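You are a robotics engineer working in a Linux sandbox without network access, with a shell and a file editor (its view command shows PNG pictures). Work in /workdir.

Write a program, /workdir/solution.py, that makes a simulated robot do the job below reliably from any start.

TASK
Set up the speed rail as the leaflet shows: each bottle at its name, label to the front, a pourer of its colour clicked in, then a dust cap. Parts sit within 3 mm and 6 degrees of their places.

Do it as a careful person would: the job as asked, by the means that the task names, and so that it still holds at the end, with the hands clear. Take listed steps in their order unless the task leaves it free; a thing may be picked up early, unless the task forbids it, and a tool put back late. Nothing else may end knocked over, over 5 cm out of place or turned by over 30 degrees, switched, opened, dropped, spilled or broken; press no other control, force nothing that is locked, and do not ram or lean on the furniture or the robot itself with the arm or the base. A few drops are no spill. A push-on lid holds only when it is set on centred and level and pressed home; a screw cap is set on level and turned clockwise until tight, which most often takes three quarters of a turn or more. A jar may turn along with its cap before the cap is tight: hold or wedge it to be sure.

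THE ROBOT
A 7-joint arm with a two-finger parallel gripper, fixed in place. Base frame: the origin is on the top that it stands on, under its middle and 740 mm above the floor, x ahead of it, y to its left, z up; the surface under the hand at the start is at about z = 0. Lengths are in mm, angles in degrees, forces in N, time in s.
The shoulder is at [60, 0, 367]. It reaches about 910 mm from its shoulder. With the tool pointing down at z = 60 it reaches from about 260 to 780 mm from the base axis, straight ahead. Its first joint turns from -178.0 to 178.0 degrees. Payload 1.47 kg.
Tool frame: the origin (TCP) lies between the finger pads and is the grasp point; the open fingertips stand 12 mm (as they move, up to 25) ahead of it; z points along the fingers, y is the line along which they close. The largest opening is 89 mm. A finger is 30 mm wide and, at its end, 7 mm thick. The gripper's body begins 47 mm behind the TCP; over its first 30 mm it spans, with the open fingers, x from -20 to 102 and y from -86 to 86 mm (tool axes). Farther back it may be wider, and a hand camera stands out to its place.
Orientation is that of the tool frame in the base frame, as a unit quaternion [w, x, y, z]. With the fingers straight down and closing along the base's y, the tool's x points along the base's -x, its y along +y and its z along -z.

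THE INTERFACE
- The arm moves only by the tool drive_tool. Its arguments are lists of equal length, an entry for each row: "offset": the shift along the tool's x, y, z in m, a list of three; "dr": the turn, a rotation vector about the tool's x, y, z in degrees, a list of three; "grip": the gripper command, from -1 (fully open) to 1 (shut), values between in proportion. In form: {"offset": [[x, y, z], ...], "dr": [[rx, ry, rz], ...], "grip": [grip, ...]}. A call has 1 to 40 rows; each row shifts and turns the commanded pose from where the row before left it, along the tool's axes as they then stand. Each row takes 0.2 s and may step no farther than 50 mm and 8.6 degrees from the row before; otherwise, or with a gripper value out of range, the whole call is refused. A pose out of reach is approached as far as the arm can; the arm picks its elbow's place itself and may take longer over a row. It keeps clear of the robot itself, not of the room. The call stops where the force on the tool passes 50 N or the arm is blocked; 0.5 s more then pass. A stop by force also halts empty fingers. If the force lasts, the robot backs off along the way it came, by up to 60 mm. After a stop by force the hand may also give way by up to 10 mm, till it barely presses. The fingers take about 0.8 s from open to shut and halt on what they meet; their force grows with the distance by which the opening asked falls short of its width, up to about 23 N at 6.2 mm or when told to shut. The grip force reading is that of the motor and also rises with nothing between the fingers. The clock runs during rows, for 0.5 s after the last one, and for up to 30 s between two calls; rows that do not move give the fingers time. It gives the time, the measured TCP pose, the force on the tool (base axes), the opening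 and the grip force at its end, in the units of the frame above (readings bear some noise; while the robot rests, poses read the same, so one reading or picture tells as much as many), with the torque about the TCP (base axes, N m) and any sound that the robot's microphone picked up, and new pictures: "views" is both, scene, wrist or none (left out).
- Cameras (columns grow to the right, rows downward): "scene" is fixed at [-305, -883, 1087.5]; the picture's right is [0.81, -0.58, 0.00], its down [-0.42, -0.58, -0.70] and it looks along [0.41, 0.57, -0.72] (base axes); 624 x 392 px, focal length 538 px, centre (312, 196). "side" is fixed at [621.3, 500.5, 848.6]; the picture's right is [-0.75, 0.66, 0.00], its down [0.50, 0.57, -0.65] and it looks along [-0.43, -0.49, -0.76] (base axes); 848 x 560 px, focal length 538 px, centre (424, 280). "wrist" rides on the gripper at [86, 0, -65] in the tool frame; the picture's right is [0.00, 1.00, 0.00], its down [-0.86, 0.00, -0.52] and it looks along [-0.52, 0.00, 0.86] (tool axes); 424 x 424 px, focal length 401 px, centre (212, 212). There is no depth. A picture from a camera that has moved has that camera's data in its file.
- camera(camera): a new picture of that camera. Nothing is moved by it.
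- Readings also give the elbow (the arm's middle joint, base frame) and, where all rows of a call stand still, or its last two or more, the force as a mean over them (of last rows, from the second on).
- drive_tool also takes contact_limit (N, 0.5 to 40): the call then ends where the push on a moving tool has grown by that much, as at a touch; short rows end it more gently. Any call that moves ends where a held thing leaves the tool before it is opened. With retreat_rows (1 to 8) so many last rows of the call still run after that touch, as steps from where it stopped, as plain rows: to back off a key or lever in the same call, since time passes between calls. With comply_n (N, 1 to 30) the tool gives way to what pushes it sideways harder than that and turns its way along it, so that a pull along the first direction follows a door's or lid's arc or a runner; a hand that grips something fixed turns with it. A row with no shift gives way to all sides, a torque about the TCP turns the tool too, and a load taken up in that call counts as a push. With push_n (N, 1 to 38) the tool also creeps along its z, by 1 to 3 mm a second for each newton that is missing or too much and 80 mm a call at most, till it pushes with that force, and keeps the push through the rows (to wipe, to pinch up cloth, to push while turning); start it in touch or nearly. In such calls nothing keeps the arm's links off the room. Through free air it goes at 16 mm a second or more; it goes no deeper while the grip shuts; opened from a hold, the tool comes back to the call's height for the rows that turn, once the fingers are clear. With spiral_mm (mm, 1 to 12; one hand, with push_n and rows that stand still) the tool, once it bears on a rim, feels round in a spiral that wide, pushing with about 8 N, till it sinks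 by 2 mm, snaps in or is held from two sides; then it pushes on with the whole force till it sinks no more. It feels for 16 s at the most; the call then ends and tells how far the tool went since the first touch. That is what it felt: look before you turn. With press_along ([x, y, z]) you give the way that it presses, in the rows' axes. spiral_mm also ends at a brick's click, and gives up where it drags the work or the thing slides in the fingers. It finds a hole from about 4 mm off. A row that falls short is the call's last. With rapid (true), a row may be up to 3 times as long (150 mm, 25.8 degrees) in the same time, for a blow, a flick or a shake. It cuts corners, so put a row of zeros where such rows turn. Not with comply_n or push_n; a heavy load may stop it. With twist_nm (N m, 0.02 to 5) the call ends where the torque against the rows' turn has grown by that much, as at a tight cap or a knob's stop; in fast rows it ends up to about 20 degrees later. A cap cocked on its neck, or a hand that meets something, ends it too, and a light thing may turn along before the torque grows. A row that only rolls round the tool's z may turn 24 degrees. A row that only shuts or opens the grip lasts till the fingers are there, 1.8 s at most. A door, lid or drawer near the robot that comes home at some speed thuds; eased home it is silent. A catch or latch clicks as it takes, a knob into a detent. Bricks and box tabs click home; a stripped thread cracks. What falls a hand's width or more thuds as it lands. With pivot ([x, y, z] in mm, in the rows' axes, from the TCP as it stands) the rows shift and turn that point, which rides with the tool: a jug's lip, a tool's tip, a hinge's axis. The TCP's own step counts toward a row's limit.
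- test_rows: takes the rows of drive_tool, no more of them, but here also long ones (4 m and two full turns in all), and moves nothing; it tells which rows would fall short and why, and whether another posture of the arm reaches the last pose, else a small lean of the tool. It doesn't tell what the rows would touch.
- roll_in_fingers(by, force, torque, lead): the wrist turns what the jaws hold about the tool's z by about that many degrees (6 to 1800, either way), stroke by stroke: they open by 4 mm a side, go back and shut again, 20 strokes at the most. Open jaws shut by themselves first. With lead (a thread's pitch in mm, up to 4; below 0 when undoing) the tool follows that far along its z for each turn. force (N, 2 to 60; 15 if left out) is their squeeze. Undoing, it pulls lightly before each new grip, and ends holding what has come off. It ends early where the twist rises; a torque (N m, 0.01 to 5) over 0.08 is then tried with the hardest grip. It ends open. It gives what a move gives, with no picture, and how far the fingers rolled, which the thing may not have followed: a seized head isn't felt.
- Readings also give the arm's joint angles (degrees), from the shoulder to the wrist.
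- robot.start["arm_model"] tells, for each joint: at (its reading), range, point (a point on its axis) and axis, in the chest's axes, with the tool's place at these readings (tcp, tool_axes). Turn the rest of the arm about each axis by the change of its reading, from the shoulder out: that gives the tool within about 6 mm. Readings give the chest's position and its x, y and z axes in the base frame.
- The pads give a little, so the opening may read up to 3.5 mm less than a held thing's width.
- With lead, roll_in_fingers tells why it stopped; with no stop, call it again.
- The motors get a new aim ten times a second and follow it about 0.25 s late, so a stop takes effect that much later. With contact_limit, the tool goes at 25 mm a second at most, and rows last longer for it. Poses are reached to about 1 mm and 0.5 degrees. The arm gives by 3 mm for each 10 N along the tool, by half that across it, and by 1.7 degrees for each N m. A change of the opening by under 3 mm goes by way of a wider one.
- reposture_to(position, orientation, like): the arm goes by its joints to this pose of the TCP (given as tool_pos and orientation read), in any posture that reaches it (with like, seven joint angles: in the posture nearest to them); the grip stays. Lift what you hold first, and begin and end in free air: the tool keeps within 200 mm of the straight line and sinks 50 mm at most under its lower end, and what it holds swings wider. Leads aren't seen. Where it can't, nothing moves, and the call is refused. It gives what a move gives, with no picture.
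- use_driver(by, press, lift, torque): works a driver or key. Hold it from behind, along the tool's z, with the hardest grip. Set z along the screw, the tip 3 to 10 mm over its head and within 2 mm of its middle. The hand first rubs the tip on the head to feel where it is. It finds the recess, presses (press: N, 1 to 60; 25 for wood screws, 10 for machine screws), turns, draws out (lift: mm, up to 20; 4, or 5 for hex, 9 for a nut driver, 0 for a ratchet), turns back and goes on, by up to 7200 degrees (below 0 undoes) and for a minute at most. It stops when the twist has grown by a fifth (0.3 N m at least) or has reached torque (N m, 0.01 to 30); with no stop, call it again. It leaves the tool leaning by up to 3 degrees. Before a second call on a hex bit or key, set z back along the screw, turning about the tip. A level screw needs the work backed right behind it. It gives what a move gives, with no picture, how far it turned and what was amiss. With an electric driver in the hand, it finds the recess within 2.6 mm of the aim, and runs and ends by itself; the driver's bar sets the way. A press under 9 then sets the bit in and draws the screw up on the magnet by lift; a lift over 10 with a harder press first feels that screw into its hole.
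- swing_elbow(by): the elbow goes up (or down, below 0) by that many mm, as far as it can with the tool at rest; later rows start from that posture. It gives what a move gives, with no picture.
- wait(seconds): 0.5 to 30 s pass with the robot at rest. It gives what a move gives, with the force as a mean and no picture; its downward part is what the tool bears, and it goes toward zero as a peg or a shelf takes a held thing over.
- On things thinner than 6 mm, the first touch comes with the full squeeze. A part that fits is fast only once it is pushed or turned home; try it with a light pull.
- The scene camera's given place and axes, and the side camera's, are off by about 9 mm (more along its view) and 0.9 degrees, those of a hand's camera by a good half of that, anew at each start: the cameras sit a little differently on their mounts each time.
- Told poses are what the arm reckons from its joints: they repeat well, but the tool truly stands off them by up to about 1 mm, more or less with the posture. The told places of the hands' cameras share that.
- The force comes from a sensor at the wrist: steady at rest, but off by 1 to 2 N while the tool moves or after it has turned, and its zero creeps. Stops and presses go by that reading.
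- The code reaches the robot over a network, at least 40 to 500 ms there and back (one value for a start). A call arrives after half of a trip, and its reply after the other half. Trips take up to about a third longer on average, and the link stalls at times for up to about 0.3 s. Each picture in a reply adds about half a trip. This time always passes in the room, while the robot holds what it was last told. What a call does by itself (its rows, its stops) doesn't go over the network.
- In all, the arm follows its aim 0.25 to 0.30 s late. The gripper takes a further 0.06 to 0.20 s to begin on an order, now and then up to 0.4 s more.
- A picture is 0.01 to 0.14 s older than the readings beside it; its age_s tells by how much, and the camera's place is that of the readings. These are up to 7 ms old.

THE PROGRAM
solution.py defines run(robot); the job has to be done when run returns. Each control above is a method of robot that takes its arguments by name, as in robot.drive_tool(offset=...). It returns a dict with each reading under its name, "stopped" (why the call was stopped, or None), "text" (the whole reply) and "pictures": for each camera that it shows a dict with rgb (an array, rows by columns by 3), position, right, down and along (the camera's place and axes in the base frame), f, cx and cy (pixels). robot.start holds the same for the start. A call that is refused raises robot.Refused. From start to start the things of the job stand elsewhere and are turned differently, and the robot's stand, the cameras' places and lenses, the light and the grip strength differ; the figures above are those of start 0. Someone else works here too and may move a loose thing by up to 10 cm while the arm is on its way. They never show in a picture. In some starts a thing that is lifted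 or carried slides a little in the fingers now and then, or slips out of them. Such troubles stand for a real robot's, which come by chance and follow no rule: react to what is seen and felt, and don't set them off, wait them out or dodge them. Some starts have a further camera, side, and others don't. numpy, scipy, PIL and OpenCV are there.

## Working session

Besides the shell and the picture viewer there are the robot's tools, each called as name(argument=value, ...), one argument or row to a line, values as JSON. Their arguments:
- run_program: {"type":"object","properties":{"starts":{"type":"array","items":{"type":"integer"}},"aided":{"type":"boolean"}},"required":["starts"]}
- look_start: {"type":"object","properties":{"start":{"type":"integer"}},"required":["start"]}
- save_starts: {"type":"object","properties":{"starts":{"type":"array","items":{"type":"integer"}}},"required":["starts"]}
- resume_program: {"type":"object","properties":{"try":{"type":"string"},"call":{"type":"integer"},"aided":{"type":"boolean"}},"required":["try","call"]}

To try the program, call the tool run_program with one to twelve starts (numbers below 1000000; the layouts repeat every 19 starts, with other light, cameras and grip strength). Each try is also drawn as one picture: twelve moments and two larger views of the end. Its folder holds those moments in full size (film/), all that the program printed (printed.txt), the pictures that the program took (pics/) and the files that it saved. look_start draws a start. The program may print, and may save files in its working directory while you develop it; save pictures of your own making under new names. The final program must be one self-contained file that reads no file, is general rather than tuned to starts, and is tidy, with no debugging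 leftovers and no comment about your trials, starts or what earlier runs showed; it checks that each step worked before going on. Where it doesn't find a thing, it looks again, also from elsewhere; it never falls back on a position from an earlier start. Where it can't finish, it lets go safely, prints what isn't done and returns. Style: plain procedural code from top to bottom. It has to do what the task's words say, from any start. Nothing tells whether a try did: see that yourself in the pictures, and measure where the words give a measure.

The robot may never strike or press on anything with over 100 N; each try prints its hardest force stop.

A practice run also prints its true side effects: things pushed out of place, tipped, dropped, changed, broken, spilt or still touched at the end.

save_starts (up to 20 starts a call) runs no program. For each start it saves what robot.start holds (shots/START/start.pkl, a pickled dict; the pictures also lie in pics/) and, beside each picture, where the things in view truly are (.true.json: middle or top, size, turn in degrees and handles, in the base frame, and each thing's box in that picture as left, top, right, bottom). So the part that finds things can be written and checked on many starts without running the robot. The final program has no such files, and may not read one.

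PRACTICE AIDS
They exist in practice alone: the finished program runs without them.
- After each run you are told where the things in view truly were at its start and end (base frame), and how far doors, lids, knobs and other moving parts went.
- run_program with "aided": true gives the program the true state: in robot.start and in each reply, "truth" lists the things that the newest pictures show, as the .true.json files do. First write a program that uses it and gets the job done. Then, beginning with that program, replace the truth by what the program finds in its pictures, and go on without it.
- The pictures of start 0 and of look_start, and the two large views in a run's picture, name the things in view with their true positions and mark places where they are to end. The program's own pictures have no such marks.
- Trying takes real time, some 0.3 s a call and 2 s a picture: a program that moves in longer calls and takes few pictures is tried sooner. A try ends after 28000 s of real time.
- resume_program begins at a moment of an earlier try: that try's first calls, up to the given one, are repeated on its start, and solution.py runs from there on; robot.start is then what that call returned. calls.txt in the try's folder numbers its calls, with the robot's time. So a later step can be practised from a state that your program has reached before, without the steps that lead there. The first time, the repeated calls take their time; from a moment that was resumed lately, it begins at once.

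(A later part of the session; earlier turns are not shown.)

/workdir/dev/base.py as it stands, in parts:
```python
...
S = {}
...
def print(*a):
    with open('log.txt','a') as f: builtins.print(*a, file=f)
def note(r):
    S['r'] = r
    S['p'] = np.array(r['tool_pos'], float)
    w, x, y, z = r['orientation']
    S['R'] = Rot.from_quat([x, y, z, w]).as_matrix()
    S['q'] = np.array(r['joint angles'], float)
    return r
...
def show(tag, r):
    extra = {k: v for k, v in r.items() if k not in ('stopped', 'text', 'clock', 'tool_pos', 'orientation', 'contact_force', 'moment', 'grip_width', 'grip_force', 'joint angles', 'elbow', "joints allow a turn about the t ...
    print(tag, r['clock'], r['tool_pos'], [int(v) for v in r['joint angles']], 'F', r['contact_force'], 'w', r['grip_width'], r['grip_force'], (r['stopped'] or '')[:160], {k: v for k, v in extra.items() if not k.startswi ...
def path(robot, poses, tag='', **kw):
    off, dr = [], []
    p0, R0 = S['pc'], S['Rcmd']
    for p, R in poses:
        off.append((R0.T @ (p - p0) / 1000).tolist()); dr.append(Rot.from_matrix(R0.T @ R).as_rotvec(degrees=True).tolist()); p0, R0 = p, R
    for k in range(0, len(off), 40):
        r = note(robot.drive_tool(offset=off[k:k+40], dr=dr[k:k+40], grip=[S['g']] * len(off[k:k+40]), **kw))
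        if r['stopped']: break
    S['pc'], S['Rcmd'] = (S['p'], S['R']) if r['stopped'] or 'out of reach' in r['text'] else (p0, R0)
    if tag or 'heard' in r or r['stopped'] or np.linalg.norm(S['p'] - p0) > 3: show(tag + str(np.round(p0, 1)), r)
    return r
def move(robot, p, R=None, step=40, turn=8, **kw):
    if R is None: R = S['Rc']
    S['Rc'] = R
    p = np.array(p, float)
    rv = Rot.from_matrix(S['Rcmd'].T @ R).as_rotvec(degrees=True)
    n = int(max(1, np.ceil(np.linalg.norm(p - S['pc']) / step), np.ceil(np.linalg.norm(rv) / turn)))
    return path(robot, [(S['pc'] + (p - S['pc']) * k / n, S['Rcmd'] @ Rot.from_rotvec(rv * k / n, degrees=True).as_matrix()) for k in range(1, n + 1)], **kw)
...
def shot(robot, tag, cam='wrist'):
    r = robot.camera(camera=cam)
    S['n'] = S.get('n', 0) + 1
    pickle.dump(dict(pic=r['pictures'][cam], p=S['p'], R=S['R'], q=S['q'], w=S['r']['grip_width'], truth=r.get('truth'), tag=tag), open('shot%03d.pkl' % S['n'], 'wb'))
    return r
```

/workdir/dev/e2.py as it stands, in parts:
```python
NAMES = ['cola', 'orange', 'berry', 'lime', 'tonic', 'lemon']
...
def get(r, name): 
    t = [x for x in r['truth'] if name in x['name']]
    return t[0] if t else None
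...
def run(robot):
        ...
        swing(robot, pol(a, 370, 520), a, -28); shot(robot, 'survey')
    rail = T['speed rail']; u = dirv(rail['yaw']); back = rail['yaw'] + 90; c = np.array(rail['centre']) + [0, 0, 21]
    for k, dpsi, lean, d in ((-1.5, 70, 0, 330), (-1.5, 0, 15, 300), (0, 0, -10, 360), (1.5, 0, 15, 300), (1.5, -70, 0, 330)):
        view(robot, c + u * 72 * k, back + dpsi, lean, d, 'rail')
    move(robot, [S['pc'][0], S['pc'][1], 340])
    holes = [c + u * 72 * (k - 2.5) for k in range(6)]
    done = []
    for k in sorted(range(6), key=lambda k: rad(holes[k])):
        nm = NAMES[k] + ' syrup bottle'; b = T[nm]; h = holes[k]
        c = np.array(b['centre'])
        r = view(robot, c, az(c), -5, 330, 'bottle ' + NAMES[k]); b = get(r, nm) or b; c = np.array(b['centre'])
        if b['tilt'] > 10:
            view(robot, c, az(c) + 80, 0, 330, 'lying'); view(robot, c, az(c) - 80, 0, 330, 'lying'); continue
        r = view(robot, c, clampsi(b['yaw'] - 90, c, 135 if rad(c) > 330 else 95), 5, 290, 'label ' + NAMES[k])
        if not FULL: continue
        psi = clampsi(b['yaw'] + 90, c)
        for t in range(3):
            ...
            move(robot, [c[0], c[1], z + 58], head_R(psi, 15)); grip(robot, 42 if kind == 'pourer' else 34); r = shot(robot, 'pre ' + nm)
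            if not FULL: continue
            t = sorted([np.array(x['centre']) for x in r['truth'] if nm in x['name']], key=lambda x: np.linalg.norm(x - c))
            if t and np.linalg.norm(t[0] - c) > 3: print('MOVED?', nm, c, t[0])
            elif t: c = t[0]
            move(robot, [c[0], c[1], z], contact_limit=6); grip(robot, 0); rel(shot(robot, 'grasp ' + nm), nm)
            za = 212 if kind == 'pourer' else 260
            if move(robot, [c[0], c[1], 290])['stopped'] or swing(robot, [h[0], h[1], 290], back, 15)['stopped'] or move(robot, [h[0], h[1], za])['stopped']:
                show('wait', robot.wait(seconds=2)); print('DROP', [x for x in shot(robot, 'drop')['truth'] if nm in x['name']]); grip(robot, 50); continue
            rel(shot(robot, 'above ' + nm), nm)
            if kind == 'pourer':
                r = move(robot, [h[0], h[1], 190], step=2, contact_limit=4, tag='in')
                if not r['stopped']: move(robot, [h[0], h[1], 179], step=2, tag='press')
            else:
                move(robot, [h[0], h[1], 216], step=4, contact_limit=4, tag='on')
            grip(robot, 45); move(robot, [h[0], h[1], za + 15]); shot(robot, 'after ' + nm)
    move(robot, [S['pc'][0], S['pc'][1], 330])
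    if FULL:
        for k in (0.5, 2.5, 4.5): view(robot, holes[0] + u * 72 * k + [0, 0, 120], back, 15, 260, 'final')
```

```bash
cd /workdir; ls -d runs/*; grep -E "MOVED|DROP|thud|left|reach" runs/00[89]*/log.txt runs/01*/log.txt | cut -c1-420
```

```text
runs/002_start1
runs/003_start0
runs/004_start0
runs/005_start1
runs/006_start1
runs/007_start1
runs/008_start0
runs/008_start11
runs/008_start2
runs/008_start8
runs/008_start11/log.txt:grip 45 256.1 [234.5, -152.3, 204.7] [-55, -24, 15, 160, 7, 59, -5] F [-0.2, -0.1, 0.2] w 45.6 0.0  {'mean force': [-0.09, -0.21, 0.19], 'heard': 'thud'}
runs/008_start11/log.txt:[331.3 -44.7 290. ] 514.3 [106.1, -496.6, 287.6] [-73, 20, -13, 96, 5, 79, 0] F [3.3, -0.1, 0.0] w 0.0 23.2 stopped in row 3: the held thing left the tool; the commanded pose is now the measured one {'heard': 'thud'}
runs/008_start11/log.txt:DROP [{'name': 'dust cap', 'centre': [235.0, -152.0, 183.0], 'size': [19.0, 19.0, 41.0], 'yaw': -75.0, 'tilt': 0, 'foot_top_z': [162.0, 203.0]}, {'name': 'dust cap', 'centre': [186.0, -205.0, 195.0], 'size': [19.0, 19.0, 41.0], 'yaw': -177.0, 'tilt': 0, 'foot_top_z': [174.0, 215.0]}, {'name': 'dust cap', 'centre': [283.0, -98.0, 195.0], 'size': [19.0, 19.0, 41.0], 'yaw': -44.0, 'tilt': 0, 'fo
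runs/008_start11/log.txt:grip 45 541.9 [377.3, 5.6, 248.1] [-20, -14, 14, 143, 14, 63, 28] F [0.2, -0.1, -0.1] w 45.6 0.0  {'mean force': [0.11, -0.12, -0.05], 'heard': 'thud, thud'}grep: runs/01*/log.txt: No such file or directory
```

```bash
cd /workdir; for s in 11 2; do echo == $s; grep -E "rel|^in|^on|^press|^down|stopped|MOVED" runs/008_start$s/log.txt | sed -E "s/\[(-?[0-9]+, ){6}-?[0-9]+\]//; s/: the force on the tool changed.*got//; s/syrup bottle//" | cut -c1-150 | (if [ $s = 2 ]; then sed -n '19,24p'; else cat; fi); done; grep -E "rel berry|^down" runs/008_start0/log.txt | cut -c1-130
```

```text
== 11
   rel lime  [([0.7, -0.4, -80.0], -104.0, 0)] w 26.5
   rel lime  [([0.5, -1.9, -79.6], -132.0, 0)] w 26.5
down[ 234.9 -151.8  163. ] 56.6 [235.1, -151.7, 164.3]  F [0.1, 0.0, -3.3] w 26.5 28.1 stopped in row 2 
   rel tonic  [([-0.1, -0.2, -79.1], -96.0, 0)] w 26.5
   rel tonic  [([0.4, -0.4, -82.4], -136.0, 0)] w 26.5
down[ 186.7 -205.3  163. ] 91.5 [187.0, -205.8, 166.5]  F [-0.1, 0.2, -3.0] w 26.5 27.6 stopped in row 2 
   rel berry  [([-1.5, 0.3, -79.5], -140.0, 0)] w 26.5
   rel berry  [([-1.1, 1.3, -78.5], -132.0, 0)] w 26.5
down[283.1 -98.2 163. ] 127.6 [283.1, -99.9, 163.1]  F [0.0, 0.0, -0.8] w 26.5 28.3  
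   rel lemon  [([-1.0, 1.7, -79.8], -141.0, 0)] w 26.5
   rel lemon  [([-1.9, 2.2, -80.1], -132.0, 0)] w 26.5
down[ 138.6 -258.8  163. ] 160.5 [138.7, -258.7, 164.0]  F [0.2, -0.4, -3.7] w 26.5 28.2  
   rel orange  [([-1.6, -0.6, -81.7], -143.0, 0)] w 26.5
   rel orange  [([-1.0, -0.6, -81.6], -132.0, 1)] w 26.5
down[331.3 -44.7 163. ] 191.6 [332.5, -46.3, 166.0]  F [-0.1, 0.3, -3.2] w 26.5 27.5 stopped in row 2 
   rel cola  [([0.4, -0.7, -80.9], -121.0, 0)] w 26.5
   rel cola  [([-0.7, -0.8, -80.4], -132.0, 0)] w 26.5
down[379.4   8.8 163. ] 223.1 [380.1, 9.8, 164.9]  F [0.1, 0.1, -3.2] w 26.5 27.9 stopped in row 2 
   rel green pourer [] w 27.9
   rel green pourer [] w 27.5
in[ 234.9 -151.8  190. ] 254.9 [234.5, -152.3, 204.7]  F [-0.3, -0.2, 0.6] w 27.5 28.0 stopped in row 6 
   rel blue pourer [] w 27.2
   rel blue pourer [] w 27.2
in[ 186.7 -205.3  190. ] 280.1 [186.2, -204.7, 190.2]  F [0.3, -0.6, -0.1] w 27.2 28.3  
press[ 186.7 -205.3  179. ] 281.9 [187.4, -206.2, 185.0]  F [-1.8, 2.3, 16.7] w 27.2 28.4  {'heard': 'snap'}
   rel red pourer [([0.1, -2.1, -8.8], 152.0, 0)] w 27.9
   rel red pourer [([-1.2, 0.4, -9.0], 69.0, 0)] w 27.9
in[283.1 -98.2 190. ] 308.9 [282.9, -98.0, 190.2]  F [-0.3, -0.3, -0.1] w 27.9 28.0  
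press[283.1 -98.2 179. ] 310.8 [284.4, -97.7, 183.5]  F [-2.6, 1.9, 14.5] w 27.9 28.2  {'heard': 'snap'}
   rel yellow pourer [] w 27.9
   rel yellow pourer [] w 27.9
in[ 138.6 -258.8  190. ] 339.1 [137.8, -258.9, 189.5]  F [0.1, 0.5, -0.5] w 27.9 27.7  
press[ 138.6 -258.8  179. ] 340.9 [139.1, -260.9, 183.9]  F [-0.6, 2.3, 13.2] w 27.9 28.2  {'heard': 'snap'}
   rel orange pourer [([-0.2, -0.4, -8.8], 153.0, 2)] w 27.5
   rel orange pourer [([-0.7, 0.4, -8.0], -163.0, 2)] w 27.5
in[331.3 -44.7 190. ] 367.5 [330.3, -43.7, 190.3]  F [0.2, -0.7, -0.3] w 27.5 28.2  
press[331.3 -44.7 179. ] 369.3 [332.2, -44.7, 183.3]  F [-0.6, -0.8, 9.7] w 27.5 28.1  {'heard': 'snap'}
   rel brown pourer [([-1.8, -0.3, -7.9], 137.0, 3)] w 27.9
   rel brown pourer [([-0.4, -0.7, -7.9], -145.0, 3)] w 27.9
in[379.4   8.8 190. ] 395.8 [379.0, 9.5, 191.1]  F [0.0, -0.1, -0.1] w 27.9 28.1  
press[379.4   8.8 179. ] 397.6 [380.3, 9.2, 183.5]  F [-1.4, 0.0, 6.1] w 27.5 28.0  {'heard': 'snap'}
   rel cap [([-1.3, -1.1, -21.9], -135.0, 0), ([42.7, -43.1, -21.9], -134.0, 0)] w 18.4
   rel cap [([0.4, -0.5, -22.1], -73.0, 0)] w 18.4
on[ 234.9 -151.8  216. ] 423.0 [234.5, -151.1, 215.7]  F [0.1, 0.2, 0.0] w 18.4 27.4  
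   rel cap [([0.0, -1.1, -22.0], -118.0, 0), ([69.0, -37.1, -22.0], -40.0, 0)] w 18.7
   rel cap [([49.4, 51.9, -75.8], -75.0, 0), ([-0.6, -1.1, -21.8], -177.0, 0)] w 18.7
on[ 186.7 -205.3  216. ] 447.2 [185.9, -204.3, 216.7]  F [0.1, 0.1, 0.6] w 18.7 28.0 stopped in row 11 
   rel cap [([0.3, -0.6, -23.9], -40.0, 0), ([37.3, -19.6, -23.9], -117.0, 0)] w 18.4
   rel cap [([-47.4, -53.9, -77.2], -75.0, 0), ([0.6, 0.1, -24.2], -44.0, 0)] w 18.4
on[283.1 -98.2 216. ] 472.3 [282.7, -97.6, 218.5]  F [0.3, 0.0, 0.5] w 18.4 27.5 stopped in row 11 
   rel cap [([-1.1, 0.0, -23.1], -134.0, 0), ([44.9, -42.0, -23.1], -134.0, 0)] w 18.4
   rel cap [([47.8, 53.8, -64.7], -177.0, 0), ([-0.2, -0.2, -22.7], -78.0, 1)] w 18.4
on[ 138.6 -258.8  216. ] 495.7 [138.1, -258.5, 218.1]  F [0.1, 0.7, 0.5] w 18.4 28.0 stopped in row 11 
   rel cap [([-1.1, -0.4, -21.0], -134.0, 0)] w 18.4
[331.3 -44.7 290. ] 514.3 [106.1, -496.6, 287.6]  F [3.3, -0.1, 0.0] w 0.0 23.2 stopped in row 3: the held thing left the tool; the commanded pose is 
   rel cap [([-0.9, 3.5, -19.6], -117.0, 0)] w 18.4
   rel cap [([-4.0, 2.5, -20.2], -79.0, 0)] w 18.4
on[379.4   8.8 216. ] 540.5 [377.2, 5.5, 248.1]  F [-0.1, -0.2, 0.4] w 18.4 27.6 stopped in row 5 
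== 2
   rel yellow pourer [] w 28.1
   rel yellow pourer [] w 28.1
in[192.4 -74.  190. ] 290.8 [193.2, -74.7, 204.7]  F [-0.4, 0.2, 0.6] w 28.1 28.1 stopped in row 6 
   rel blue pourer [] w 27.7
   rel blue pourer [] w 27.7
in[212.2  -4.8 190. ] 318.4 [211.7, -5.0, 190.6]  F [0.1, 0.0, -0.3] w 27.7 27.9  
down[249.2   8.9 163. ] 58.6 [249.6, 8.8, 168.4] [37, -26, -39, 165, -18, 58, 15] F [-0.3, -0.2, -3.3] w 26.5 22.6 stopped in row 
   rel berry syrup bottle [([-0.9, -0.5, -80.4], -112.0, 0)] w 26.5
   rel berry syrup bottle [([-0.5, -0.3, -83.9], -84.0, 0)] w 26.5
down[251.7 -63.  163. ] 94.2 [252.7, -63.0, 168.2] [39, -32, -56, 162, -34, 63, 13] F [-0.3, -0.2, -2.4] w 26.5 22.7 stopped in ro
down[246.7  80.9 163. ] 127.7 [245.9, 82.1, 166.0] [56, -24, -41, 164, -12, 54, 26] F [-0.3, -0.3, -3.0] w 26.5 23.1 stopped in ro
down[ 254.3 -135.   163. ] 163.8 [255.3, -135.7, 163.9] [27, -22, -57, 158, -32, 58, -3] F [-0.4, 0.4, -2.5] w 26.5 22.2  
down[ 256.8 -206.9  163. ] 198.7 [258.1, -207.5, 164.7] [10, -7, -49, 151, -23, 51, -22] F [0.2, 0.3, -2.1] w 26.5 23.3  
```

```bash
cd /workdir; tail -8 runs/008_start11/log.txt | cut -c1-170; python3 dev/shots.py 008_start11 6 0.72 1 2 3 4 5 6 7 8 9 10 11 12 13 14 15 16 17 18 19 20 21 22 23 24
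```

```text
grip 0 533.3 [625.9, 89.5, 52.6] [-9, 46, 15, 100, 6, 36, 78] F [0.2, 0.1, 0.3] w 18.4 27.6  {'mean force': [0.09, -0.08, 0.26]}
   rel cap [([-0.9, 3.5, -19.6], -117.0, 0)] w 18.4
[630.  94. 290.] 535.4 [627.7, 88.3, 288.3] [-12, 24, 18, 93, 8, 64, 82] F [0.0, -0.3, 0.0] w 18.4 27.9  
[379.4   8.8 290. ] 538.1 [376.9, 5.7, 289.5] [-20, -17, 14, 139, 13, 71, 28] F [-0.3, -0.3, -0.3] w 18.4 28.2  
[379.4   8.8 260. ] 538.9 [377.0, 5.5, 259.2] [-20, -15, 14, 142, 14, 65, 28] F [-0.6, -0.2, -0.4] w 18.4 27.6  
   rel cap [([-4.0, 2.5, -20.2], -79.0, 0)] w 18.4
on[379.4   8.8 216. ] 540.5 [377.2, 5.5, 248.1] [-20, -14, 14, 143, 14, 63, 28] F [-0.1, -0.2, 0.4] w 18.4 27.6 stopped in row 5: the force on the tool changed by as much
grip 45 541.9 [377.3, 5.6, 248.1] [-20, -14, 14, 143, 14, 63, 28] F [0.2, -0.1, -0.1] w 45.6 0.0  {'mean force': [0.11, -0.12, -0.05], 'heard': 'thud, thud'}
```

View /workdir/tmp/m.png

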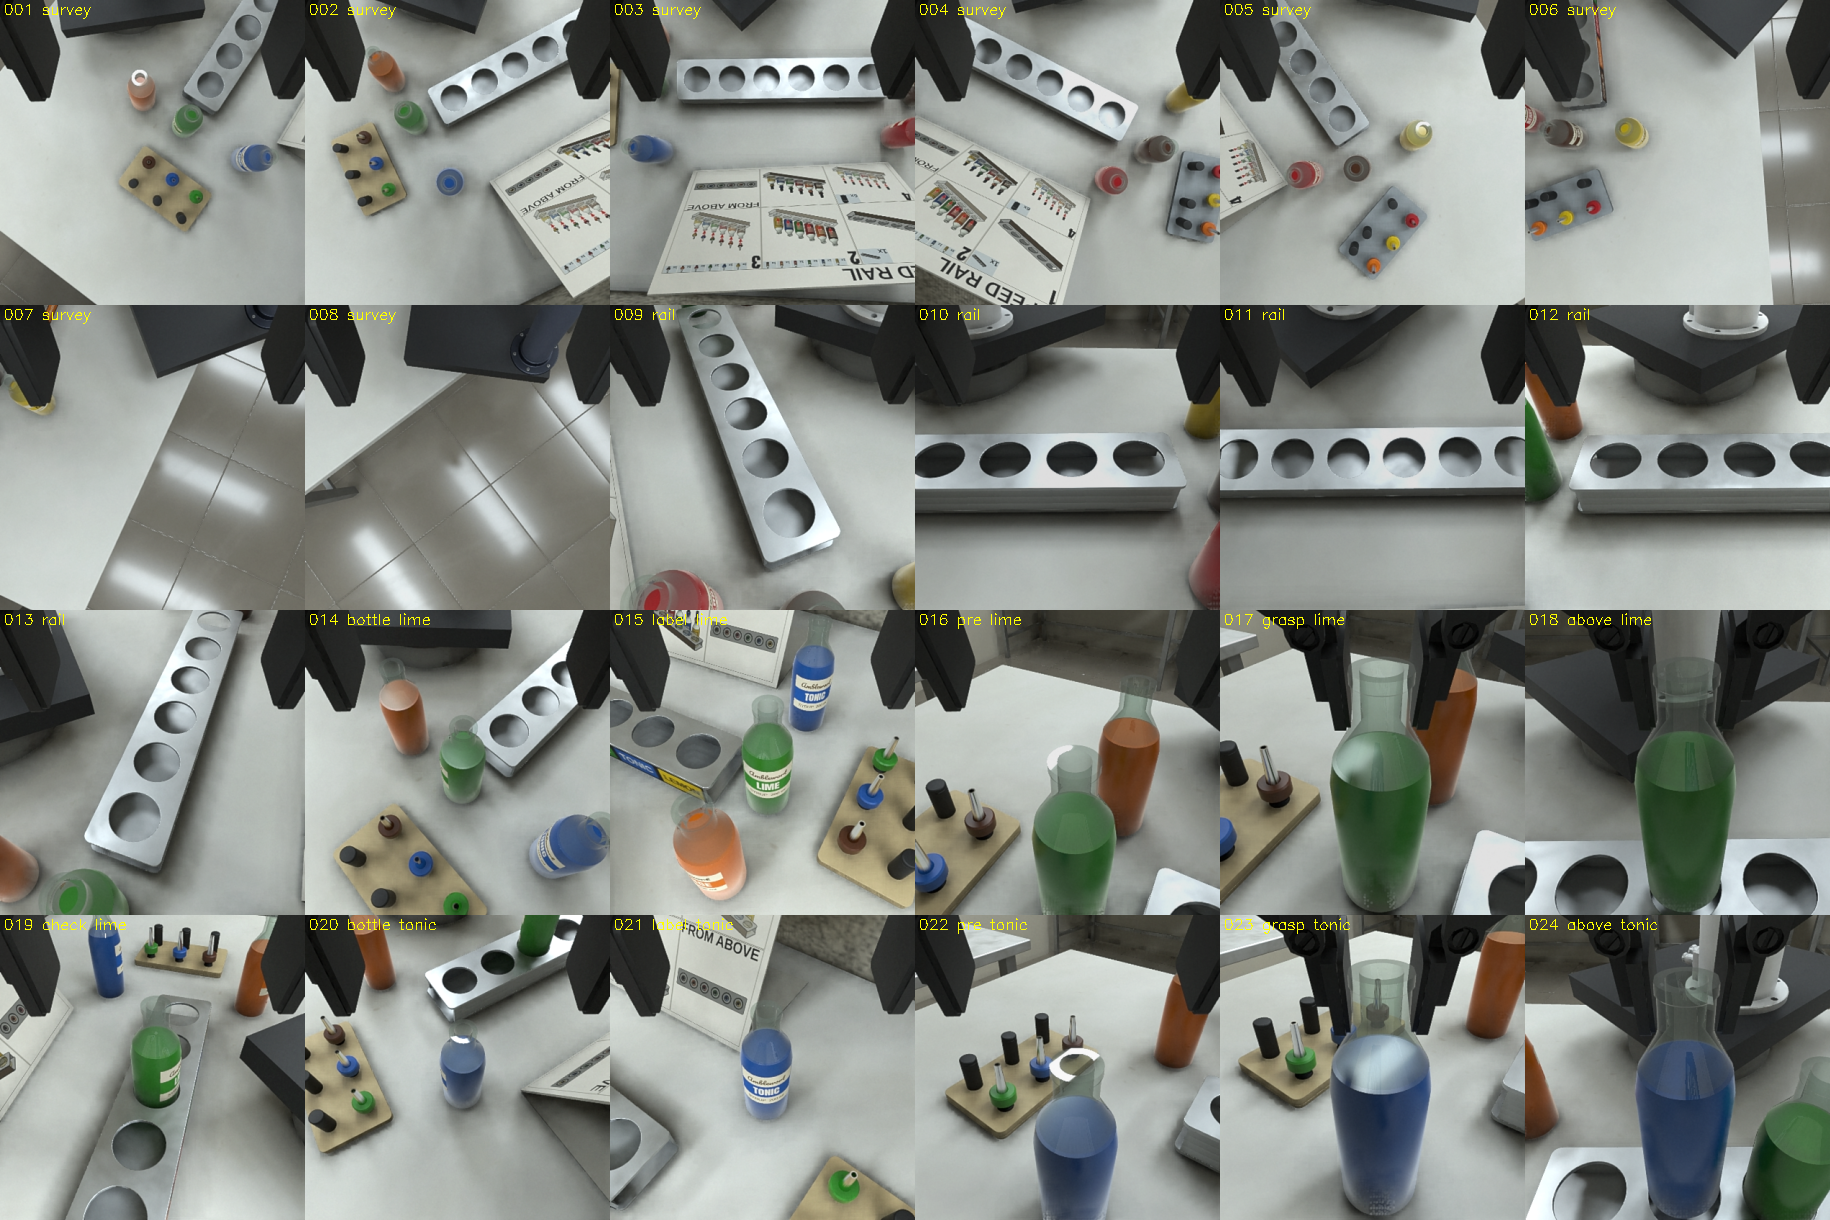

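```bash
cd /workdir
python3 - <<'E'
s=open('/workdir/dev/base.py').read()
s=s.replace("    S['pc'], S['Rcmd'] = (S['p']","    if r['stopped'] and 'left the tool' in r['stopped']:\n        show('left', r)\n        for k in range(2): show('zero', note(robot.drive_tool(offset=[[0,0,0]], dr=[[0,0,0]], grip=[S['g']])))\n    S['pc'], S['Rcmd'] = (S['p']")
open('/workdir/dev/base.py','w').write(s)
s=open('/workdir/dev/e2.py').read()
s=s.replace("""                if not r['stopped']: move(""","""                if r['stopped']:
                    r = note(robot.drive_tool(offset=[[0,0,0]]*3, dr=[[0,0,0]]*3, grip=[1]*3, push_n=8, spiral_mm=4, press_along=(S['R'].T @ [0,0,-1]).tolist())); show('SPIRAL', r); print(r['text'][-400:]); S['pc'] = S['p']; S['Rcmd'] = S['R']
                    print(get(robot.camera(camera='wrist'), NAMES[k] + ' syrup'))
                else: move(""")
s=s.replace("print('DROP', [x for x in shot(robot, 'drop')['truth'] if nm in x['name']])","print('DROP', nm, [(x['centre'], x['tilt']) for x in shot(robot, 'drop')['truth'] if nm in x['name'] and x['tilt'] > 5])")
open('/workdir/dev/e2.py','w').write(s)
E
(cat dev/base.py; echo "FULL = True"; cat dev/e2.py) > solution.py
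```

```text
(no output)
```

run_program(
  starts=[16,17,12,14,4,6,13],
  aided=true,
)

```text
start 16: the program ran to its end; ended at 546 s after 328 calls; force stops 0; side effects: none; picture: runs/009_start16/film.png
truly, at the start (base frame, mm): speed rail middle [262.0, -102.0, 21.0], turned -90.0 degrees; cola syrup bottle middle [289.0, 185.0, 78.0], turned -71.0 degrees; dust cap middle [263.0, -517.0, 33.0], turned -103.0 degrees; orange syrup bottle middle [68.0, -330.0, 78.0], turned -139.0 degrees; dust cap middle [198.0, 260.0, 33.0], turned -91.0 degrees; berry syrup bottle middle [374.0, 149.0, 78.0], turned -51.0 degrees; dust cap middle [240.0, 265.0, 33.0], turned -133.0 degrees; lime syrup bottle middle [367.0, -281.0, 78.0], turned -61.0 degrees; dust cap middle [307.0, -517.0, 33.0], turned 96.0 degrees; tonic syrup bottle middle [397.0, -384.0, 78.0], turned -68.0 degrees; dust cap middle [380.0, -544.0, 33.0], turned -103.0 degrees; lemon syrup bottle middle [-35.0, 429.0, 24.0], turned 155.0 degrees; dust cap middle [322.0, 268.0, 33.0], turned -33.0 degrees; brown pourer middle [275.0, -466.0, 37.0], turned 167.0 degrees; orange pourer middle [319.0, 310.0, 37.0], turned 179.0 degrees; red pourer middle [199.0, 313.0, 37.0], turned 179.0 degrees
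truly, at the end (base frame, mm): speed rail middle [262.0, -102.0, 21.0], turned -90.0 degrees; cola syrup bottle middle [261.0, 78.0, 84.0], turned -90.0 degrees; dust cap middle [260.0, 6.0, 195.0], turned -121.0 degrees; orange syrup bottle middle [261.0, 6.0, 84.0], turned -90.0 degrees; dust cap middle [262.0, -66.0, 195.0], turned 87.0 degrees; berry syrup bottle middle [261.0, -66.0, 84.0], turned -89.0 degrees; dust cap middle [261.0, 78.0, 195.0], turned 171.0 degrees; lime syrup bottle middle [263.0, -139.0, 84.0], turned -89.0 degrees; dust cap middle [264.0, -138.0, 195.0], turned 72.0 degrees; tonic syrup bottle middle [263.0, -211.0, 84.0], turned -90.0 degrees; dust cap middle [263.0, -210.0, 195.0], turned -134.0 degrees; lemon syrup bottle middle [-35.0, 429.0, 24.0], turned 155.0 degrees; dust cap middle [322.0, 268.0, 33.0], turned -33.0 degrees; brown pourer middle [261.0, 78.0, 175.0], turned -106.0 degrees; orange pourer middle [261.0, 6.0, 175.0], turned 88.0 degrees; red pourer middle [261.0, -66.0, 175.0], turned 113.0 degrees

start 17: the program ran to its end; ended at 567 s after 377 calls; force stops 0; side effects: none; picture: runs/009_start17/film.png
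truly, at the start (base frame, mm): speed rail middle [230.0, 100.0, 21.0], turned -80.0 degrees; cola syrup bottle middle [360.0, 264.0, 78.0], turned -101.0 degrees; dust cap middle [188.0, -334.0, 33.0], turned -115.0 degrees; orange syrup bottle middle [125.0, -204.0, 78.0], turned -79.0 degrees; dust cap middle [256.0, 423.0, 33.0], turned -82.0 degrees; berry syrup bottle middle [367.0, 343.0, 78.0], turned -77.0 degrees; dust cap middle [327.0, 446.0, 33.0], turned -51.0 degrees; lime syrup bottle middle [302.0, -180.0, 78.0], turned -57.0 degrees; dust cap middle [243.0, -360.0, 33.0], turned -115.0 degrees; tonic syrup bottle middle [419.0, -168.0, 78.0], turned 60.0 degrees; dust cap middle [297.0, -385.0, 33.0], turned -115.0 degrees; lemon syrup bottle middle [123.0, 394.0, 78.0], turned -157.0 degrees; dust cap middle [375.0, 440.0, 33.0], turned -82.0 degrees; brown pourer middle [211.0, -286.0, 37.0], turned 155.0 degrees; orange pourer middle [367.0, 492.0, 37.0], turned -172.0 degrees; red pourer middle [249.0, 476.0, 37.0], turned -172.0 degrees
truly, at the end (base frame, mm): speed rail middle [230.0, 100.0, 21.0], turned -80.0 degrees; cola syrup bottle middle [199.0, 278.0, 84.0], turned -80.0 degrees; dust cap middle [236.0, 65.0, 195.0], turned -37.0 degrees; orange syrup bottle middle [212.0, 207.0, 84.0], turned -80.0 degrees; dust cap middle [248.0, -7.0, 195.0], turned -137.0 degrees; berry syrup bottle middle [223.0, 136.0, 84.0], turned -78.0 degrees; dust cap middle [222.0, 136.0, 195.0], turned -50.0 degrees; lime syrup bottle middle [237.0, 65.0, 84.0], turned -79.0 degrees; dust cap middle [261.0, -78.0, 195.0], turned -42.0 degrees; tonic syrup bottle middle [249.0, -7.0, 84.0], turned -44.0 degrees; dust cap middle [211.0, 207.0,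 195.0], turned -47.0 degrees; lemon syrup bottle middle [261.0, -78.0, 84.0], turned -89.0 degrees; dust cap middle [199.0, 277.0, 195.0], turned -36.0 degrees; brown pourer middle [199.0, 278.0, 175.0], turned -92.0 degrees; orange pourer middle [212.0, 207.0, 175.0], turned -110.0 degrees; red pourer middle [223.0, 136.0, 175.0], turned 119.0 degrees

start 12: the program ran to its end; ended at 649 s after 377 calls; force stops 0; side effects: none; picture: runs/009_start12/film.png
truly, at the start (base frame, mm): speed rail middle [252.0, -101.0, 21.0], turned -91.0 degrees; cola syrup bottle middle [299.0, 188.0, 78.0], turned -77.0 degrees; dust cap middle [146.0, -515.0, 33.0], turned -115.0 degrees; orange syrup bottle middle [130.0, -284.0, 78.0], turned -145.0 degrees; dust cap middle [260.0, 259.0, 33.0], turned -85.0 degrees; berry syrup bottle middle [401.0, 169.0, 78.0], turned -131.0 degrees; dust cap middle [320.0, 265.0, 33.0], turned -85.0 degrees; lime syrup bottle middle [287.0, -380.0, 78.0], turned -63.0 degrees; dust cap middle [201.0, -541.0, 33.0], turned -115.0 degrees; tonic syrup bottle middle [364.0, -264.0, 78.0], turned 141.0 degrees; dust cap middle [265.0, -575.0, 33.0], turned 130.0 degrees; lemon syrup bottle middle [180.0, 180.0, 78.0], turned -124.0 degrees; dust cap middle [380.0, 270.0, 33.0], turned -85.0 degrees; brown pourer middle [168.0, -467.0, 37.0], turned 155.0 degrees; orange pourer middle [375.0, 323.0, 37.0], turned -175.0 degrees; red pourer middle [255.0, 312.0, 37.0], turned -175.0 degrees
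truly, at the end (base frame, mm): speed rail middle [252.0, -101.0, 21.0], turned -91.0 degrees; cola syrup bottle middle [255.0, 78.0, 84.0], turned -90.0 degrees; dust cap middle [252.0, 6.0, 195.0], turned -36.0 degrees; orange syrup bottle middle [253.0, 6.0, 84.0], turned -91.0 degrees; dust cap middle [253.0, -65.0, 195.0], turned -138.0 degrees; berry syrup bottle middle [253.0, -66.0, 84.0], turned -91.0 degrees; dust cap middle [255.0, 79.0, 195.0], turned -131.0 degrees; lime syrup bottle middle [252.0, -137.0, 84.0], turned -91.0 degrees; dust cap middle [251.0, -137.0, 195.0], turned -130.0 degrees; tonic syrup bottle middle [249.0, -210.0, 84.0], turned -91.0 degrees; dust cap middle [249.0, -209.0, 195.0], turned 109.0 degrees; lemon syrup bottle middle [250.0, -281.0, 84.0], turned -91.0 degrees; dust cap middle [249.0, -281.0, 195.0], turned -126.0 degrees; brown pourer middle [255.0, 78.0, 175.0], turned -109.0 degrees; orange pourer middle [253.0, 6.0, 175.0], turned 108.0 degrees; red pourer middle [253.0, -66.0, 175.0], turned 106.0 degrees

start 14: the program ran to its end; ended at 709 s after 375 calls; force stops 0; side effects: none; picture: runs/009_start14/film.png
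truly, at the start (base frame, mm): speed rail middle [228.0, 2.0, 21.0], turned -87.0 degrees; cola syrup bottle middle [347.0, 185.0, 78.0], turned -79.0 degrees; dust cap middle [189.0, -423.0, 33.0], turned -91.0 degrees; orange syrup bottle middle [117.0, -275.0, 78.0], turned -110.0 degrees; dust cap middle [286.0, 422.0, 33.0], turned -82.0 degrees; berry syrup bottle middle [428.0, 273.0, 78.0], turned 100.0 degrees; dust cap middle [352.0, 393.0, 33.0], turned -123.0 degrees; lime syrup bottle middle [225.0, -273.0, 78.0], turned -62.0 degrees; dust cap middle [249.0, -424.0, 33.0], turned -91.0 degrees; tonic syrup bottle middle [424.0, -286.0, 78.0], turned -88.0 degrees; dust cap middle [309.0, -425.0, 33.0], turned -91.0 degrees; lemon syrup bottle middle [108.0, 266.0, 78.0], turned -95.0 degrees; dust cap middle [403.0, 360.0, 33.0], turned -123.0 degrees; brown pourer middle [190.0, -370.0, 37.0], turned 179.0 degrees; orange pourer middle [431.0, 405.0, 37.0], turned 147.0 degrees; red pourer middle [330.0, 470.0, 37.0], turned 147.0 degrees
truly, at the end (base frame, mm): speed rail middle [228.0, 2.0, 21.0], turned -87.0 degrees; cola syrup bottle middle [218.0, 183.0, 84.0], turned -87.0 degrees; dust cap middle [226.0, 39.0, 183.0], turned -15.0 degrees; orange syrup bottle middle [223.0, 110.0, 84.0], turned -76.0 degrees; dust cap middle [228.0, -33.0, 195.0], turned -141.0 degrees; berry syrup bottle middle [227.0, 38.0, 84.0], turned -73.0 degrees; dust cap middle [222.0, 111.0, 195.0], turned -173.0 degrees; lime syrup bottle middle [229.0, -33.0, 84.0], turned -87.0 degrees; dust cap middle [233.0, -106.0, 195.0], turned -22.0 degrees; tonic syrup bottle middle [233.0, -106.0, 84.0], turned -87.0 degrees; dust cap middle [219.0, 182.0, 195.0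], turned -30.0 degrees; lemon syrup bottle middle [237.0, -178.0, 84.0], turned -87.0 degrees; dust cap middle [237.0, -178.0, 195.0], turned -166.0 degrees; brown pourer middle [218.0, 183.0, 175.0], turned -98.0 degrees; orange pourer middle [223.0, 110.0, 175.0], turned 113.0 degrees; red pourer middle [306.0, 224.0, 18.0], turned 131.0 degrees

start 4: the program ran to its end; ended at 562 s after 377 calls; force stops 0; side effects: none; picture: runs/009_start4/film.png
truly, at the start (base frame, mm): speed rail middle [293.0, 48.0, 21.0], turned -84.0 degrees; cola syrup bottle middle [287.0, 330.0, 78.0], turned -76.0 degrees; dust cap middle [243.0, -414.0, 33.0], turned -123.0 degrees; orange syrup bottle middle [113.0, -199.0, 78.0], turned -127.0 degrees; dust cap middle [200.0, 468.0, 33.0], turned -115.0 degrees; berry syrup bottle middle [448.0, 335.0, 78.0], turned -95.0 degrees; dust cap middle [255.0, 428.0, 33.0], turned 17.0 degrees; lime syrup bottle middle [287.0, -230.0, 78.0], turned -59.0 degrees; dust cap middle [318.0, -389.0, 33.0], turned -84.0 degrees; tonic syrup bottle middle [427.0, -228.0, 78.0], turned -93.0 degrees; dust cap middle [395.0, -398.0, 33.0], turned -46.0 degrees; lemon syrup bottle middle [77.0, 280.0, 78.0], turned -120.0 degrees; dust cap middle [308.0, 417.0, 33.0], turned -115.0 degrees; brown pourer middle [253.0, -343.0, 37.0], turned -174.0 degrees; orange pourer middle [331.0, 465.0, 37.0], turned 155.0 degrees; red pourer middle [222.0, 516.0, 37.0], turned 155.0 degrees
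truly, at the end (base frame, mm): speed rail middle [293.0, 48.0, 21.0], turned -84.0 degrees; cola syrup bottle middle [275.0, 228.0, 84.0], turned -84.0 degrees; dust cap middle [296.0, 12.0, 195.0], turned -51.0 degrees; orange syrup bottle middle [282.0, 155.0, 84.0], turned -84.0 degrees; dust cap middle [290.0, 84.0, 195.0], turned 178.0 degrees; berry syrup bottle middle [291.0, 83.0, 84.0], turned -84.0 degrees; dust cap middle [304.0, -59.0, 195.0], turned -64.0 degrees; lime syrup bottle middle [297.0, 12.0, 84.0], turned -84.0 degrees; dust cap middle [281.0, 155.0, 195.0], turned -22.0 degrees; tonic syrup bottle middle [305.0, -60.0, 84.0], turned -84.0 degrees; dust cap middle [311.0, -132.0, 195.0], turned 9.0 degrees; lemon syrup bottle middle [311.0, -132.0, 84.0], turned -84.0 degrees; brown pourer middle [275.0, 228.0, 175.0], turned -97.0 degrees; orange pourer middle [282.0, 155.0, 175.0], turned 102.0 degrees; red pourer middle [291.0, 83.0, 175.0], turned 118.0 degrees; green pourer middle [297.0, 12.0, 175.0], turned -141.0 degrees

start 6: the program ran to its end; ended at 658 s after 376 calls; force stops 0; side effects: none; picture: runs/009_start6/film.png
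truly, at the start (base frame, mm): speed rail middle [254.0, -2.0, 21.0], turned -77.0 degrees; cola syrup bottle middle [287.0, 280.0, 78.0], turned -76.0 degrees; dust cap middle [203.0, -441.0, 33.0], turned -79.0 degrees; orange syrup bottle middle [97.0, -180.0, 78.0], turned -82.0 degrees; dust cap middle [168.0, 390.0, 33.0], turned -85.0 degrees; berry syrup bottle middle [438.0, 293.0, 78.0], turned -90.0 degrees; dust cap middle [228.0, 395.0, 33.0], turned -85.0 degrees; lime syrup bottle middle [271.0, -280.0, 78.0], turned -63.0 degrees; dust cap middle [261.0, -429.0, 33.0], turned -79.0 degrees; tonic syrup bottle middle [375.0, -279.0, 78.0], turned -117.0 degrees; dust cap middle [320.0, -417.0, 33.0], turned -79.0 degrees; lemon syrup bottle middle [117.0, 275.0, 78.0], turned -103.0 degrees; dust cap middle [288.0, 400.0, 33.0], turned -85.0 degrees; brown pourer middle [192.0, -389.0, 37.0], turned -169.0 degrees; orange pourer middle [283.0, 453.0, 37.0], turned -175.0 degrees; red pourer middle [163.0, 443.0, 37.0], turned -175.0 degrees
truly, at the end (base frame, mm): speed rail middle [254.0, -2.0, 21.0], turned -77.0 degrees; cola syrup bottle middle [213.0, 174.0, 84.0], turned -77.0 degrees; dust cap middle [298.0, -296.0, 9.0], turned -81.0 degrees; orange syrup bottle middle [231.0, 104.0, 84.0], turned -77.0 degrees; dust cap middle [230.0, 103.0, 195.0], turned -133.0 degrees; berry syrup bottle middle [246.0, 33.0, 84.0], turned -76.0 degrees; dust cap middle [262.0, -37.0, 195.0], turned -135.0 degrees; lime syrup bottle middle [262.0, -37.0, 84.0], turned -77.0 degrees; dust cap middle [214.0, 174.0, 195.0], turned 0.0 degrees; tonic syrup bottle middle [277.0, -107.0, 84.0], turned -77.0 degrees; dust cap middle [278.0, -108.0, 195.0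], turned -9.0 degrees; lemon syrup bottle middle [294.0, -178.0, 84.0], turned -81.0 degrees; dust cap middle [293.0, -178.0, 195.0], turned -132.0 degrees; brown pourer middle [213.0, 174.0, 175.0], turned -84.0 degrees; orange pourer middle [231.0, 104.0, 175.0], turned 114.0 degrees; red pourer middle [246.0, 32.0, 176.0], turned 115.0 degrees

start 13: the program ran to its end; ended at 569 s after 380 calls; force stops 0; side effects: none; picture: runs/009_start13/film.png
truly, at the start (base frame, mm): speed rail middle [258.0, -5.0, 21.0], turned -86.0 degrees; cola syrup bottle middle [287.0, 280.0, 78.0], turned -76.0 degrees; dust cap middle [183.0, -426.0, 33.0], turned -117.0 degrees; orange syrup bottle middle [132.0, -238.0, 78.0], turned -117.0 degrees; dust cap middle [234.0, 402.0, 33.0], turned -106.0 degrees; berry syrup bottle middle [396.0, 266.0, 78.0], turned -105.0 degrees; dust cap middle [271.0, 385.0, 33.0], turned -167.0 degrees; lime syrup bottle middle [287.0, -280.0, 78.0], turned -59.0 degrees; dust cap middle [232.0, -465.0, 33.0], turned -74.0 degrees; tonic syrup bottle middle [387.0, -254.0, 78.0], turned -95.0 degrees; dust cap middle [290.0, -480.0, 33.0], turned -117.0 degrees; lemon syrup bottle middle [118.0, 282.0, 78.0], turned -120.0 degrees; dust cap middle [349.0, 368.0, 33.0], turned -106.0 degrees; brown pourer middle [207.0, -379.0, 37.0], turned 153.0 degrees; orange pourer middle [364.0, 419.0, 37.0], turned 164.0 degrees; red pourer middle [249.0, 453.0, 37.0], turned 164.0 degrees
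truly, at the end (base frame, mm): speed rail middle [258.0, -5.0, 21.0], turned -86.0 degrees; cola syrup bottle middle [287.0, 280.0, 78.0], turned -76.0 degrees; dust cap middle [255.0, 31.0, 195.0], turned -40.0 degrees; orange syrup bottle middle [252.0, 103.0, 84.0], turned -87.0 degrees; dust cap middle [260.0, -41.0, 195.0], turned 102.0 degrees; berry syrup bottle middle [255.0, 31.0, 84.0], turned -86.0 degrees; dust cap middle [250.0, 103.0, 195.0], turned 137.0 degrees; lime syrup bottle middle [261.0, -41.0, 84.0], turned -86.0 degrees; dust cap middle [265.0, -113.0, 195.0], turned 3.0 degrees; tonic syrup bottle middle [266.0, -112.0, 84.0], turned -86.0 degrees; dust cap middle [352.0, 168.0, 9.0], turned -89.0 degrees; lemon syrup bottle middle [118.0, 282.0, 78.0], turned -120.0 degrees; dust cap middle [189.0, -92.0, 9.0], turned -164.0 degrees; brown pourer middle [228.0, 180.0, 37.0], turned -107.0 degrees; orange pourer middle [252.0, 103.0, 175.0], turned 114.0 degrees; red pourer middle [255.0, 31.0, 175.0], turned 102.0 degrees
```

```bash
cd /workdir; grep -E "MOVED|DROP|thud|left|reach|zero|SPIRAL" runs/009*/log.txt | sed -E "s/runs.009_start//; s/.log.txt//; s/\[(-?[0-9]+, ){6}-?[0-9]+\]//" | cut -c1-260
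```

```text
13:[  8.5 366.4 520. ] 17.4 [17.7, 367.1, 519.5]  F [0.2, 0.0, 0.7] w 88.8 0.1  {'out of reach, approached as far as the arm can': "row 5 (row 5: the arm would meet the robot's body; short by 10.0 mm and 2.0 degrees)"}
13:[273.8 184.1 259.5] 18.4 [17.9, 367.1, 519.6]  F [0.3, 0.3, 0.1] w 88.8 0.0  {'out of reach, approached as far as the arm can': "row 1 (row 1: the arm would meet the robot's body; short by 41.0 mm and 3.0 degrees)"}
13:[222.5 126.7 256.9] 62.3 [237.0, 99.8, 258.5]  F [-0.4, -0.3, -0.5] w 88.8 0.1  {'out of reach, approached as far as the arm can': "row 11 (row 11: the arm would meet the robot's body; short by 3.0 mm and 3.0 degrees)"}
13:[217.5 198.6 256.9] 125.7 [223.3, 189.2, 259.0]  F [-0.2, -0.1, -0.4] w 88.8 0.1  {'out of reach, approached as far as the arm can': "row 14 (row 14: the arm would meet the robot's body; short by 4.0 mm and 4.0 degrees)"}
13:[207.8 271.7 255. ] 168.8 [219.5, 278.5, 261.1]  F [-0.2, 0.3, -0.3] w 88.8 0.1  {'out of reach, approached as far as the arm can': "row 18 (row 18: the arm would meet the robot's body; short by 7.0 mm and 7.0 degrees)"}
13:[287. 280. 260.] 171.8 [249.6, 281.0, 260.5]  F [0.0, 0.0, 0.0] w 88.8 0.0  {'out of reach, approached as far as the arm can': "row 11 (row 11: the arm would meet the robot's body; short by 3.0 mm and 7.0 degrees)"}
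13:[287. 280. 205.] 172.6 [249.6, 280.9, 260.5]  F [-0.1, 0.0, 0.0] w 88.8 0.0  {'out of reach, approached as far as the arm can': "row 1 (row 1: the arm would meet the robot's body; short by 6.0 mm and 8.0 degrees)"}
13:[287. 280. 159.] 173.6 [249.6, 280.9, 260.5]  F [0.0, -0.1, -0.2] w 88.8 0.2  {'out of reach, approached as far as the arm can': "row 1 (row 1: the arm would meet the robot's body; short by 10.0 mm and 8.0 degrees)"}
13:[287. 280. 345.] 176.2 [249.6, 280.9, 260.4]  F [0.0, -0.1, -0.4] w 0.0 21.0  {'out of reach, approached as far as the arm can': "row 1 (row 1: the arm would meet the robot's body; short by 8.0 mm and 8.0 degrees)"}
13:[245.4 174.6 345. ] 177.0 [249.6, 281.0, 260.4]  F [-0.1, 0.2, -0.1] w 0.0 20.6  {'out of reach, approached as far as the arm can': "row 1 (row 1: the arm would meet the robot's body; short by 10.0 mm and 7.0 degrees)"}
13:[245.4 174.6 215. ] 177.9 [249.6, 280.9, 260.4]  F [-0.1, 0.1, -0.2] w 0.0 20.4  {'out of reach, approached as far as the arm can': "row 1 (row 1: the arm would meet the robot's body; short by 10.0 mm and 8.0 degrees)"}
13:down[245.4 174.6 163. ] 178.8 [249.6, 280.9, 260.4]  F [-0.1, 0.0, 0.1] w 0.0 20.4  {'out of reach, approached as far as the arm can': "row 1 (row 1: the arm would meet the robot's body; short by 12.0 mm and 8.0 degrees)"}
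13:[245.4 174.6 260. ] 181.1 [249.4, 281.0, 261.1]  F [0.3, 0.1, 0.0] w 50.3 0.1  {'out of reach, approached as far as the arm can': "row 1 (row 1: the arm would meet the robot's body; short by 9.0 mm and 8.0 degrees)"}
13:[ 49.  321.8 255. ] 187.6 [80.2, 332.9, 273.7]  F [0.2, 0.2, 0.3] w 88.8 0.0  {'out of reach, approached as far as the arm can': "row 7 (row 7: the arm would meet the robot's body; short by 10.0 mm and 7.0 degrees)"}
13:[118. 282. 260.] 192.3 [115.2, 288.1, 260.8]  F [0.1, -0.1, 0.2] w 88.8 0.0  {'out of reach, approached as far as the arm can': "row 20 (row 20: the arm would meet the robot's body; short by 3.0 mm and 7.0 degrees)"}
13:[118. 282. 205.] 193.1 [115.1, 288.1, 260.9]  F [0.2, 0.0, 0.2] w 88.8 0.0  {'out of reach, approached as far as the arm can': "row 1 (row 1: the arm would meet the robot's body; short by 28.0 mm and 8.0 degrees)"}
13:[118. 282. 159.] 194.1 [115.1, 288.1, 260.9]  F [0.1, -0.1, 0.3] w 88.8 0.1  {'out of reach, approached as far as the arm can': "row 1 (row 1: the arm would meet the robot's body; short by 34.0 mm and 5.0 degrees)"}
13:SPIRAL 282.6 [257.4, -40.8, 192.5]  F [1.2, -0.1, 0.0] w 28.1 27.8 stopped in row 3: it sank and bears again, or is held from two sides; the commanded pose is now the measured one {'mean force': [0.14, 0.41, 6.92], 'the tool went since the first touch': [-3
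13:SPIRAL 314.4 [253.4, 104.0, 183.4]  F [-0.7, -0.3, 0.8] w 28.1 28.0 stopped in row 3: it sank and bears again, or is held from two sides; the commanded pose is now the measured one {'mean force': [-0.85, -0.64, 5.81], 'the tool went since the first touch': 
13:SPIRAL 345.3 [267.3, -111.4, 185.1]  F [0.0, 0.3, 0.5] w 27.8 28.3 stopped in row 3: it sank and bears again, or is held from two sides; the commanded pose is now the measured one {'mean force': [-0.27, 0.13, 6.05], 'the tool went since the first touch': [1
13:grip 45 376.7 [245.1, 175.2, 178.8]  F [0.0, -0.1, -0.2] w 45.1 0.1  {'mean force': [0.07, -0.02, -0.06], 'heard': 'thud'}
13:grip 45 404.2 [269.0, -184.0, 179.0]  F [-0.1, 0.2, -0.1] w 45.1 0.0  {'mean force': [-0.25, 0.1, -0.14], 'heard': 'thud'}
13:grip 45 536.9 [245.2, 175.6, 215.8]  F [0.3, 0.2, 0.0] w 44.8 0.1  {'mean force': [0.07, 0.06, -0.09], 'heard': 'thud, thud'}
14:[  37.9 -284.3  255. ] 141.4 [43.8, -287.8, 258.8]  F [0.2, -0.3, -0.2] w 88.8 0.0  {'out of reach, approached as far as the arm can': 'row 13 (row 13: joint 1, 2 at its end (1 is at the shoulder); short by 7.0 mm and 4.0 degrees)'}
14:left 323.0 [309.4, 122.6, 290.0]  F [0.3, -0.3, 0.6] w 0.0 16.2 stopped in row 12: the held thing left the tool; the commanded pose is now the measured one {'heard': 'thud'}
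14:zero 324.1 [309.1, 124.2, 290.0]  F [-0.1, -0.1, 0.0] w 0.0 15.9  {'mean force': [-0.25, 0.01, -0.01]}
14:zero 325.3 [309.1, 124.2, 290.0]  F [-0.3, 0.1, 0.0] w 0.0 15.9  {'mean force': [-0.22, 0.06, -0.02]}
14:[226.1  38.  290. ] 323.0 [309.4, 122.6, 290.0]  F [0.3, -0.3, 0.6] w 0.0 16.2 stopped in row 12: the held thing left the tool; the commanded pose is now the measured one {'heard': 'thud'}
14:DROP red pourer [([306.0, 224.0, 18.0], 70)]
16:[  8.5 366.4 520. ] 20.4 [17.8, 366.8, 520.1]  F [0.2, 1.5, -0.9] w 88.8 0.1  {'out of reach, approached as far as the arm can': "row 5 (row 5: the arm would meet the robot's body; short by 9.0 mm and 1.0 degrees)"}
16:[290.9  85.5 259.5] 21.9 [17.9, 366.8, 520.2]  F [0.2, 1.5, -1.1] w 88.8 0.0  {'out of reach, approached as far as the arm can': "row 1 (row 1: the arm would meet the robot's body; short by 40.0 mm and 3.0 degrees)"}
16:[235.8 103.9 256.9] 73.8 [243.6, 88.3, 257.1]  F [-0.1, -0.8, 0.6] w 88.8 0.1  {'out of reach, approached as far as the arm can': "row 13 (row 13: the arm would meet the robot's body; short by 3.0 mm and 3.0 degrees)"}
16:SPIRAL 262.0 [262.2, 6.8, 187.0]  F [0.5, -0.1, 0.6] w 27.9 27.8 stopped in row 3: it sank and bears again, or is held from two sides; the commanded pose is now the measured one {'mean force': [0.08, -0.27, 3.0], 'the tool went since the first touch': [0.6,
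16:SPIRAL 296.7 [261.6, -65.3, 185.1]  F [-0.3, -0.3, 0.7] w 27.9 27.9 stopped in row 3: it sank and bears again, or is held from two sides; the commanded pose is now the measured one {'mean force': [-0.36, -0.41, 5.83], 'the tool went since the first touch': 
6:left 491.8 [338.2, -164.2, 290.7]  F [0.6, 0.9, -0.4] w 0.0 20.5 stopped in row 10: the held thing left the tool; the commanded pose is now the measured one {'heard': 'thud'}
6:zero 492.8 [337.9, -166.1, 290.9]  F [0.0, 0.0, 0.2] w 0.0 20.5  {'mean force': [0.11, 0.02, 0.26]}
6:zero 493.8 [337.9, -166.1, 290.9]  F [0.0, 0.1, 0.4] w 0.0 20.2  {'mean force': [0.11, 0.11, 0.34]}
6:[245.9  33.1 290. ] 491.8 [338.2, -164.2, 290.7]  F [0.6, 0.9, -0.4] w 0.0 20.5 stopped in row 10: the held thing left the tool; the commanded pose is now the measured one {'heard': 'thud'}
6:DROP cap [([298.0, -296.0, 9.0], 90)]
```

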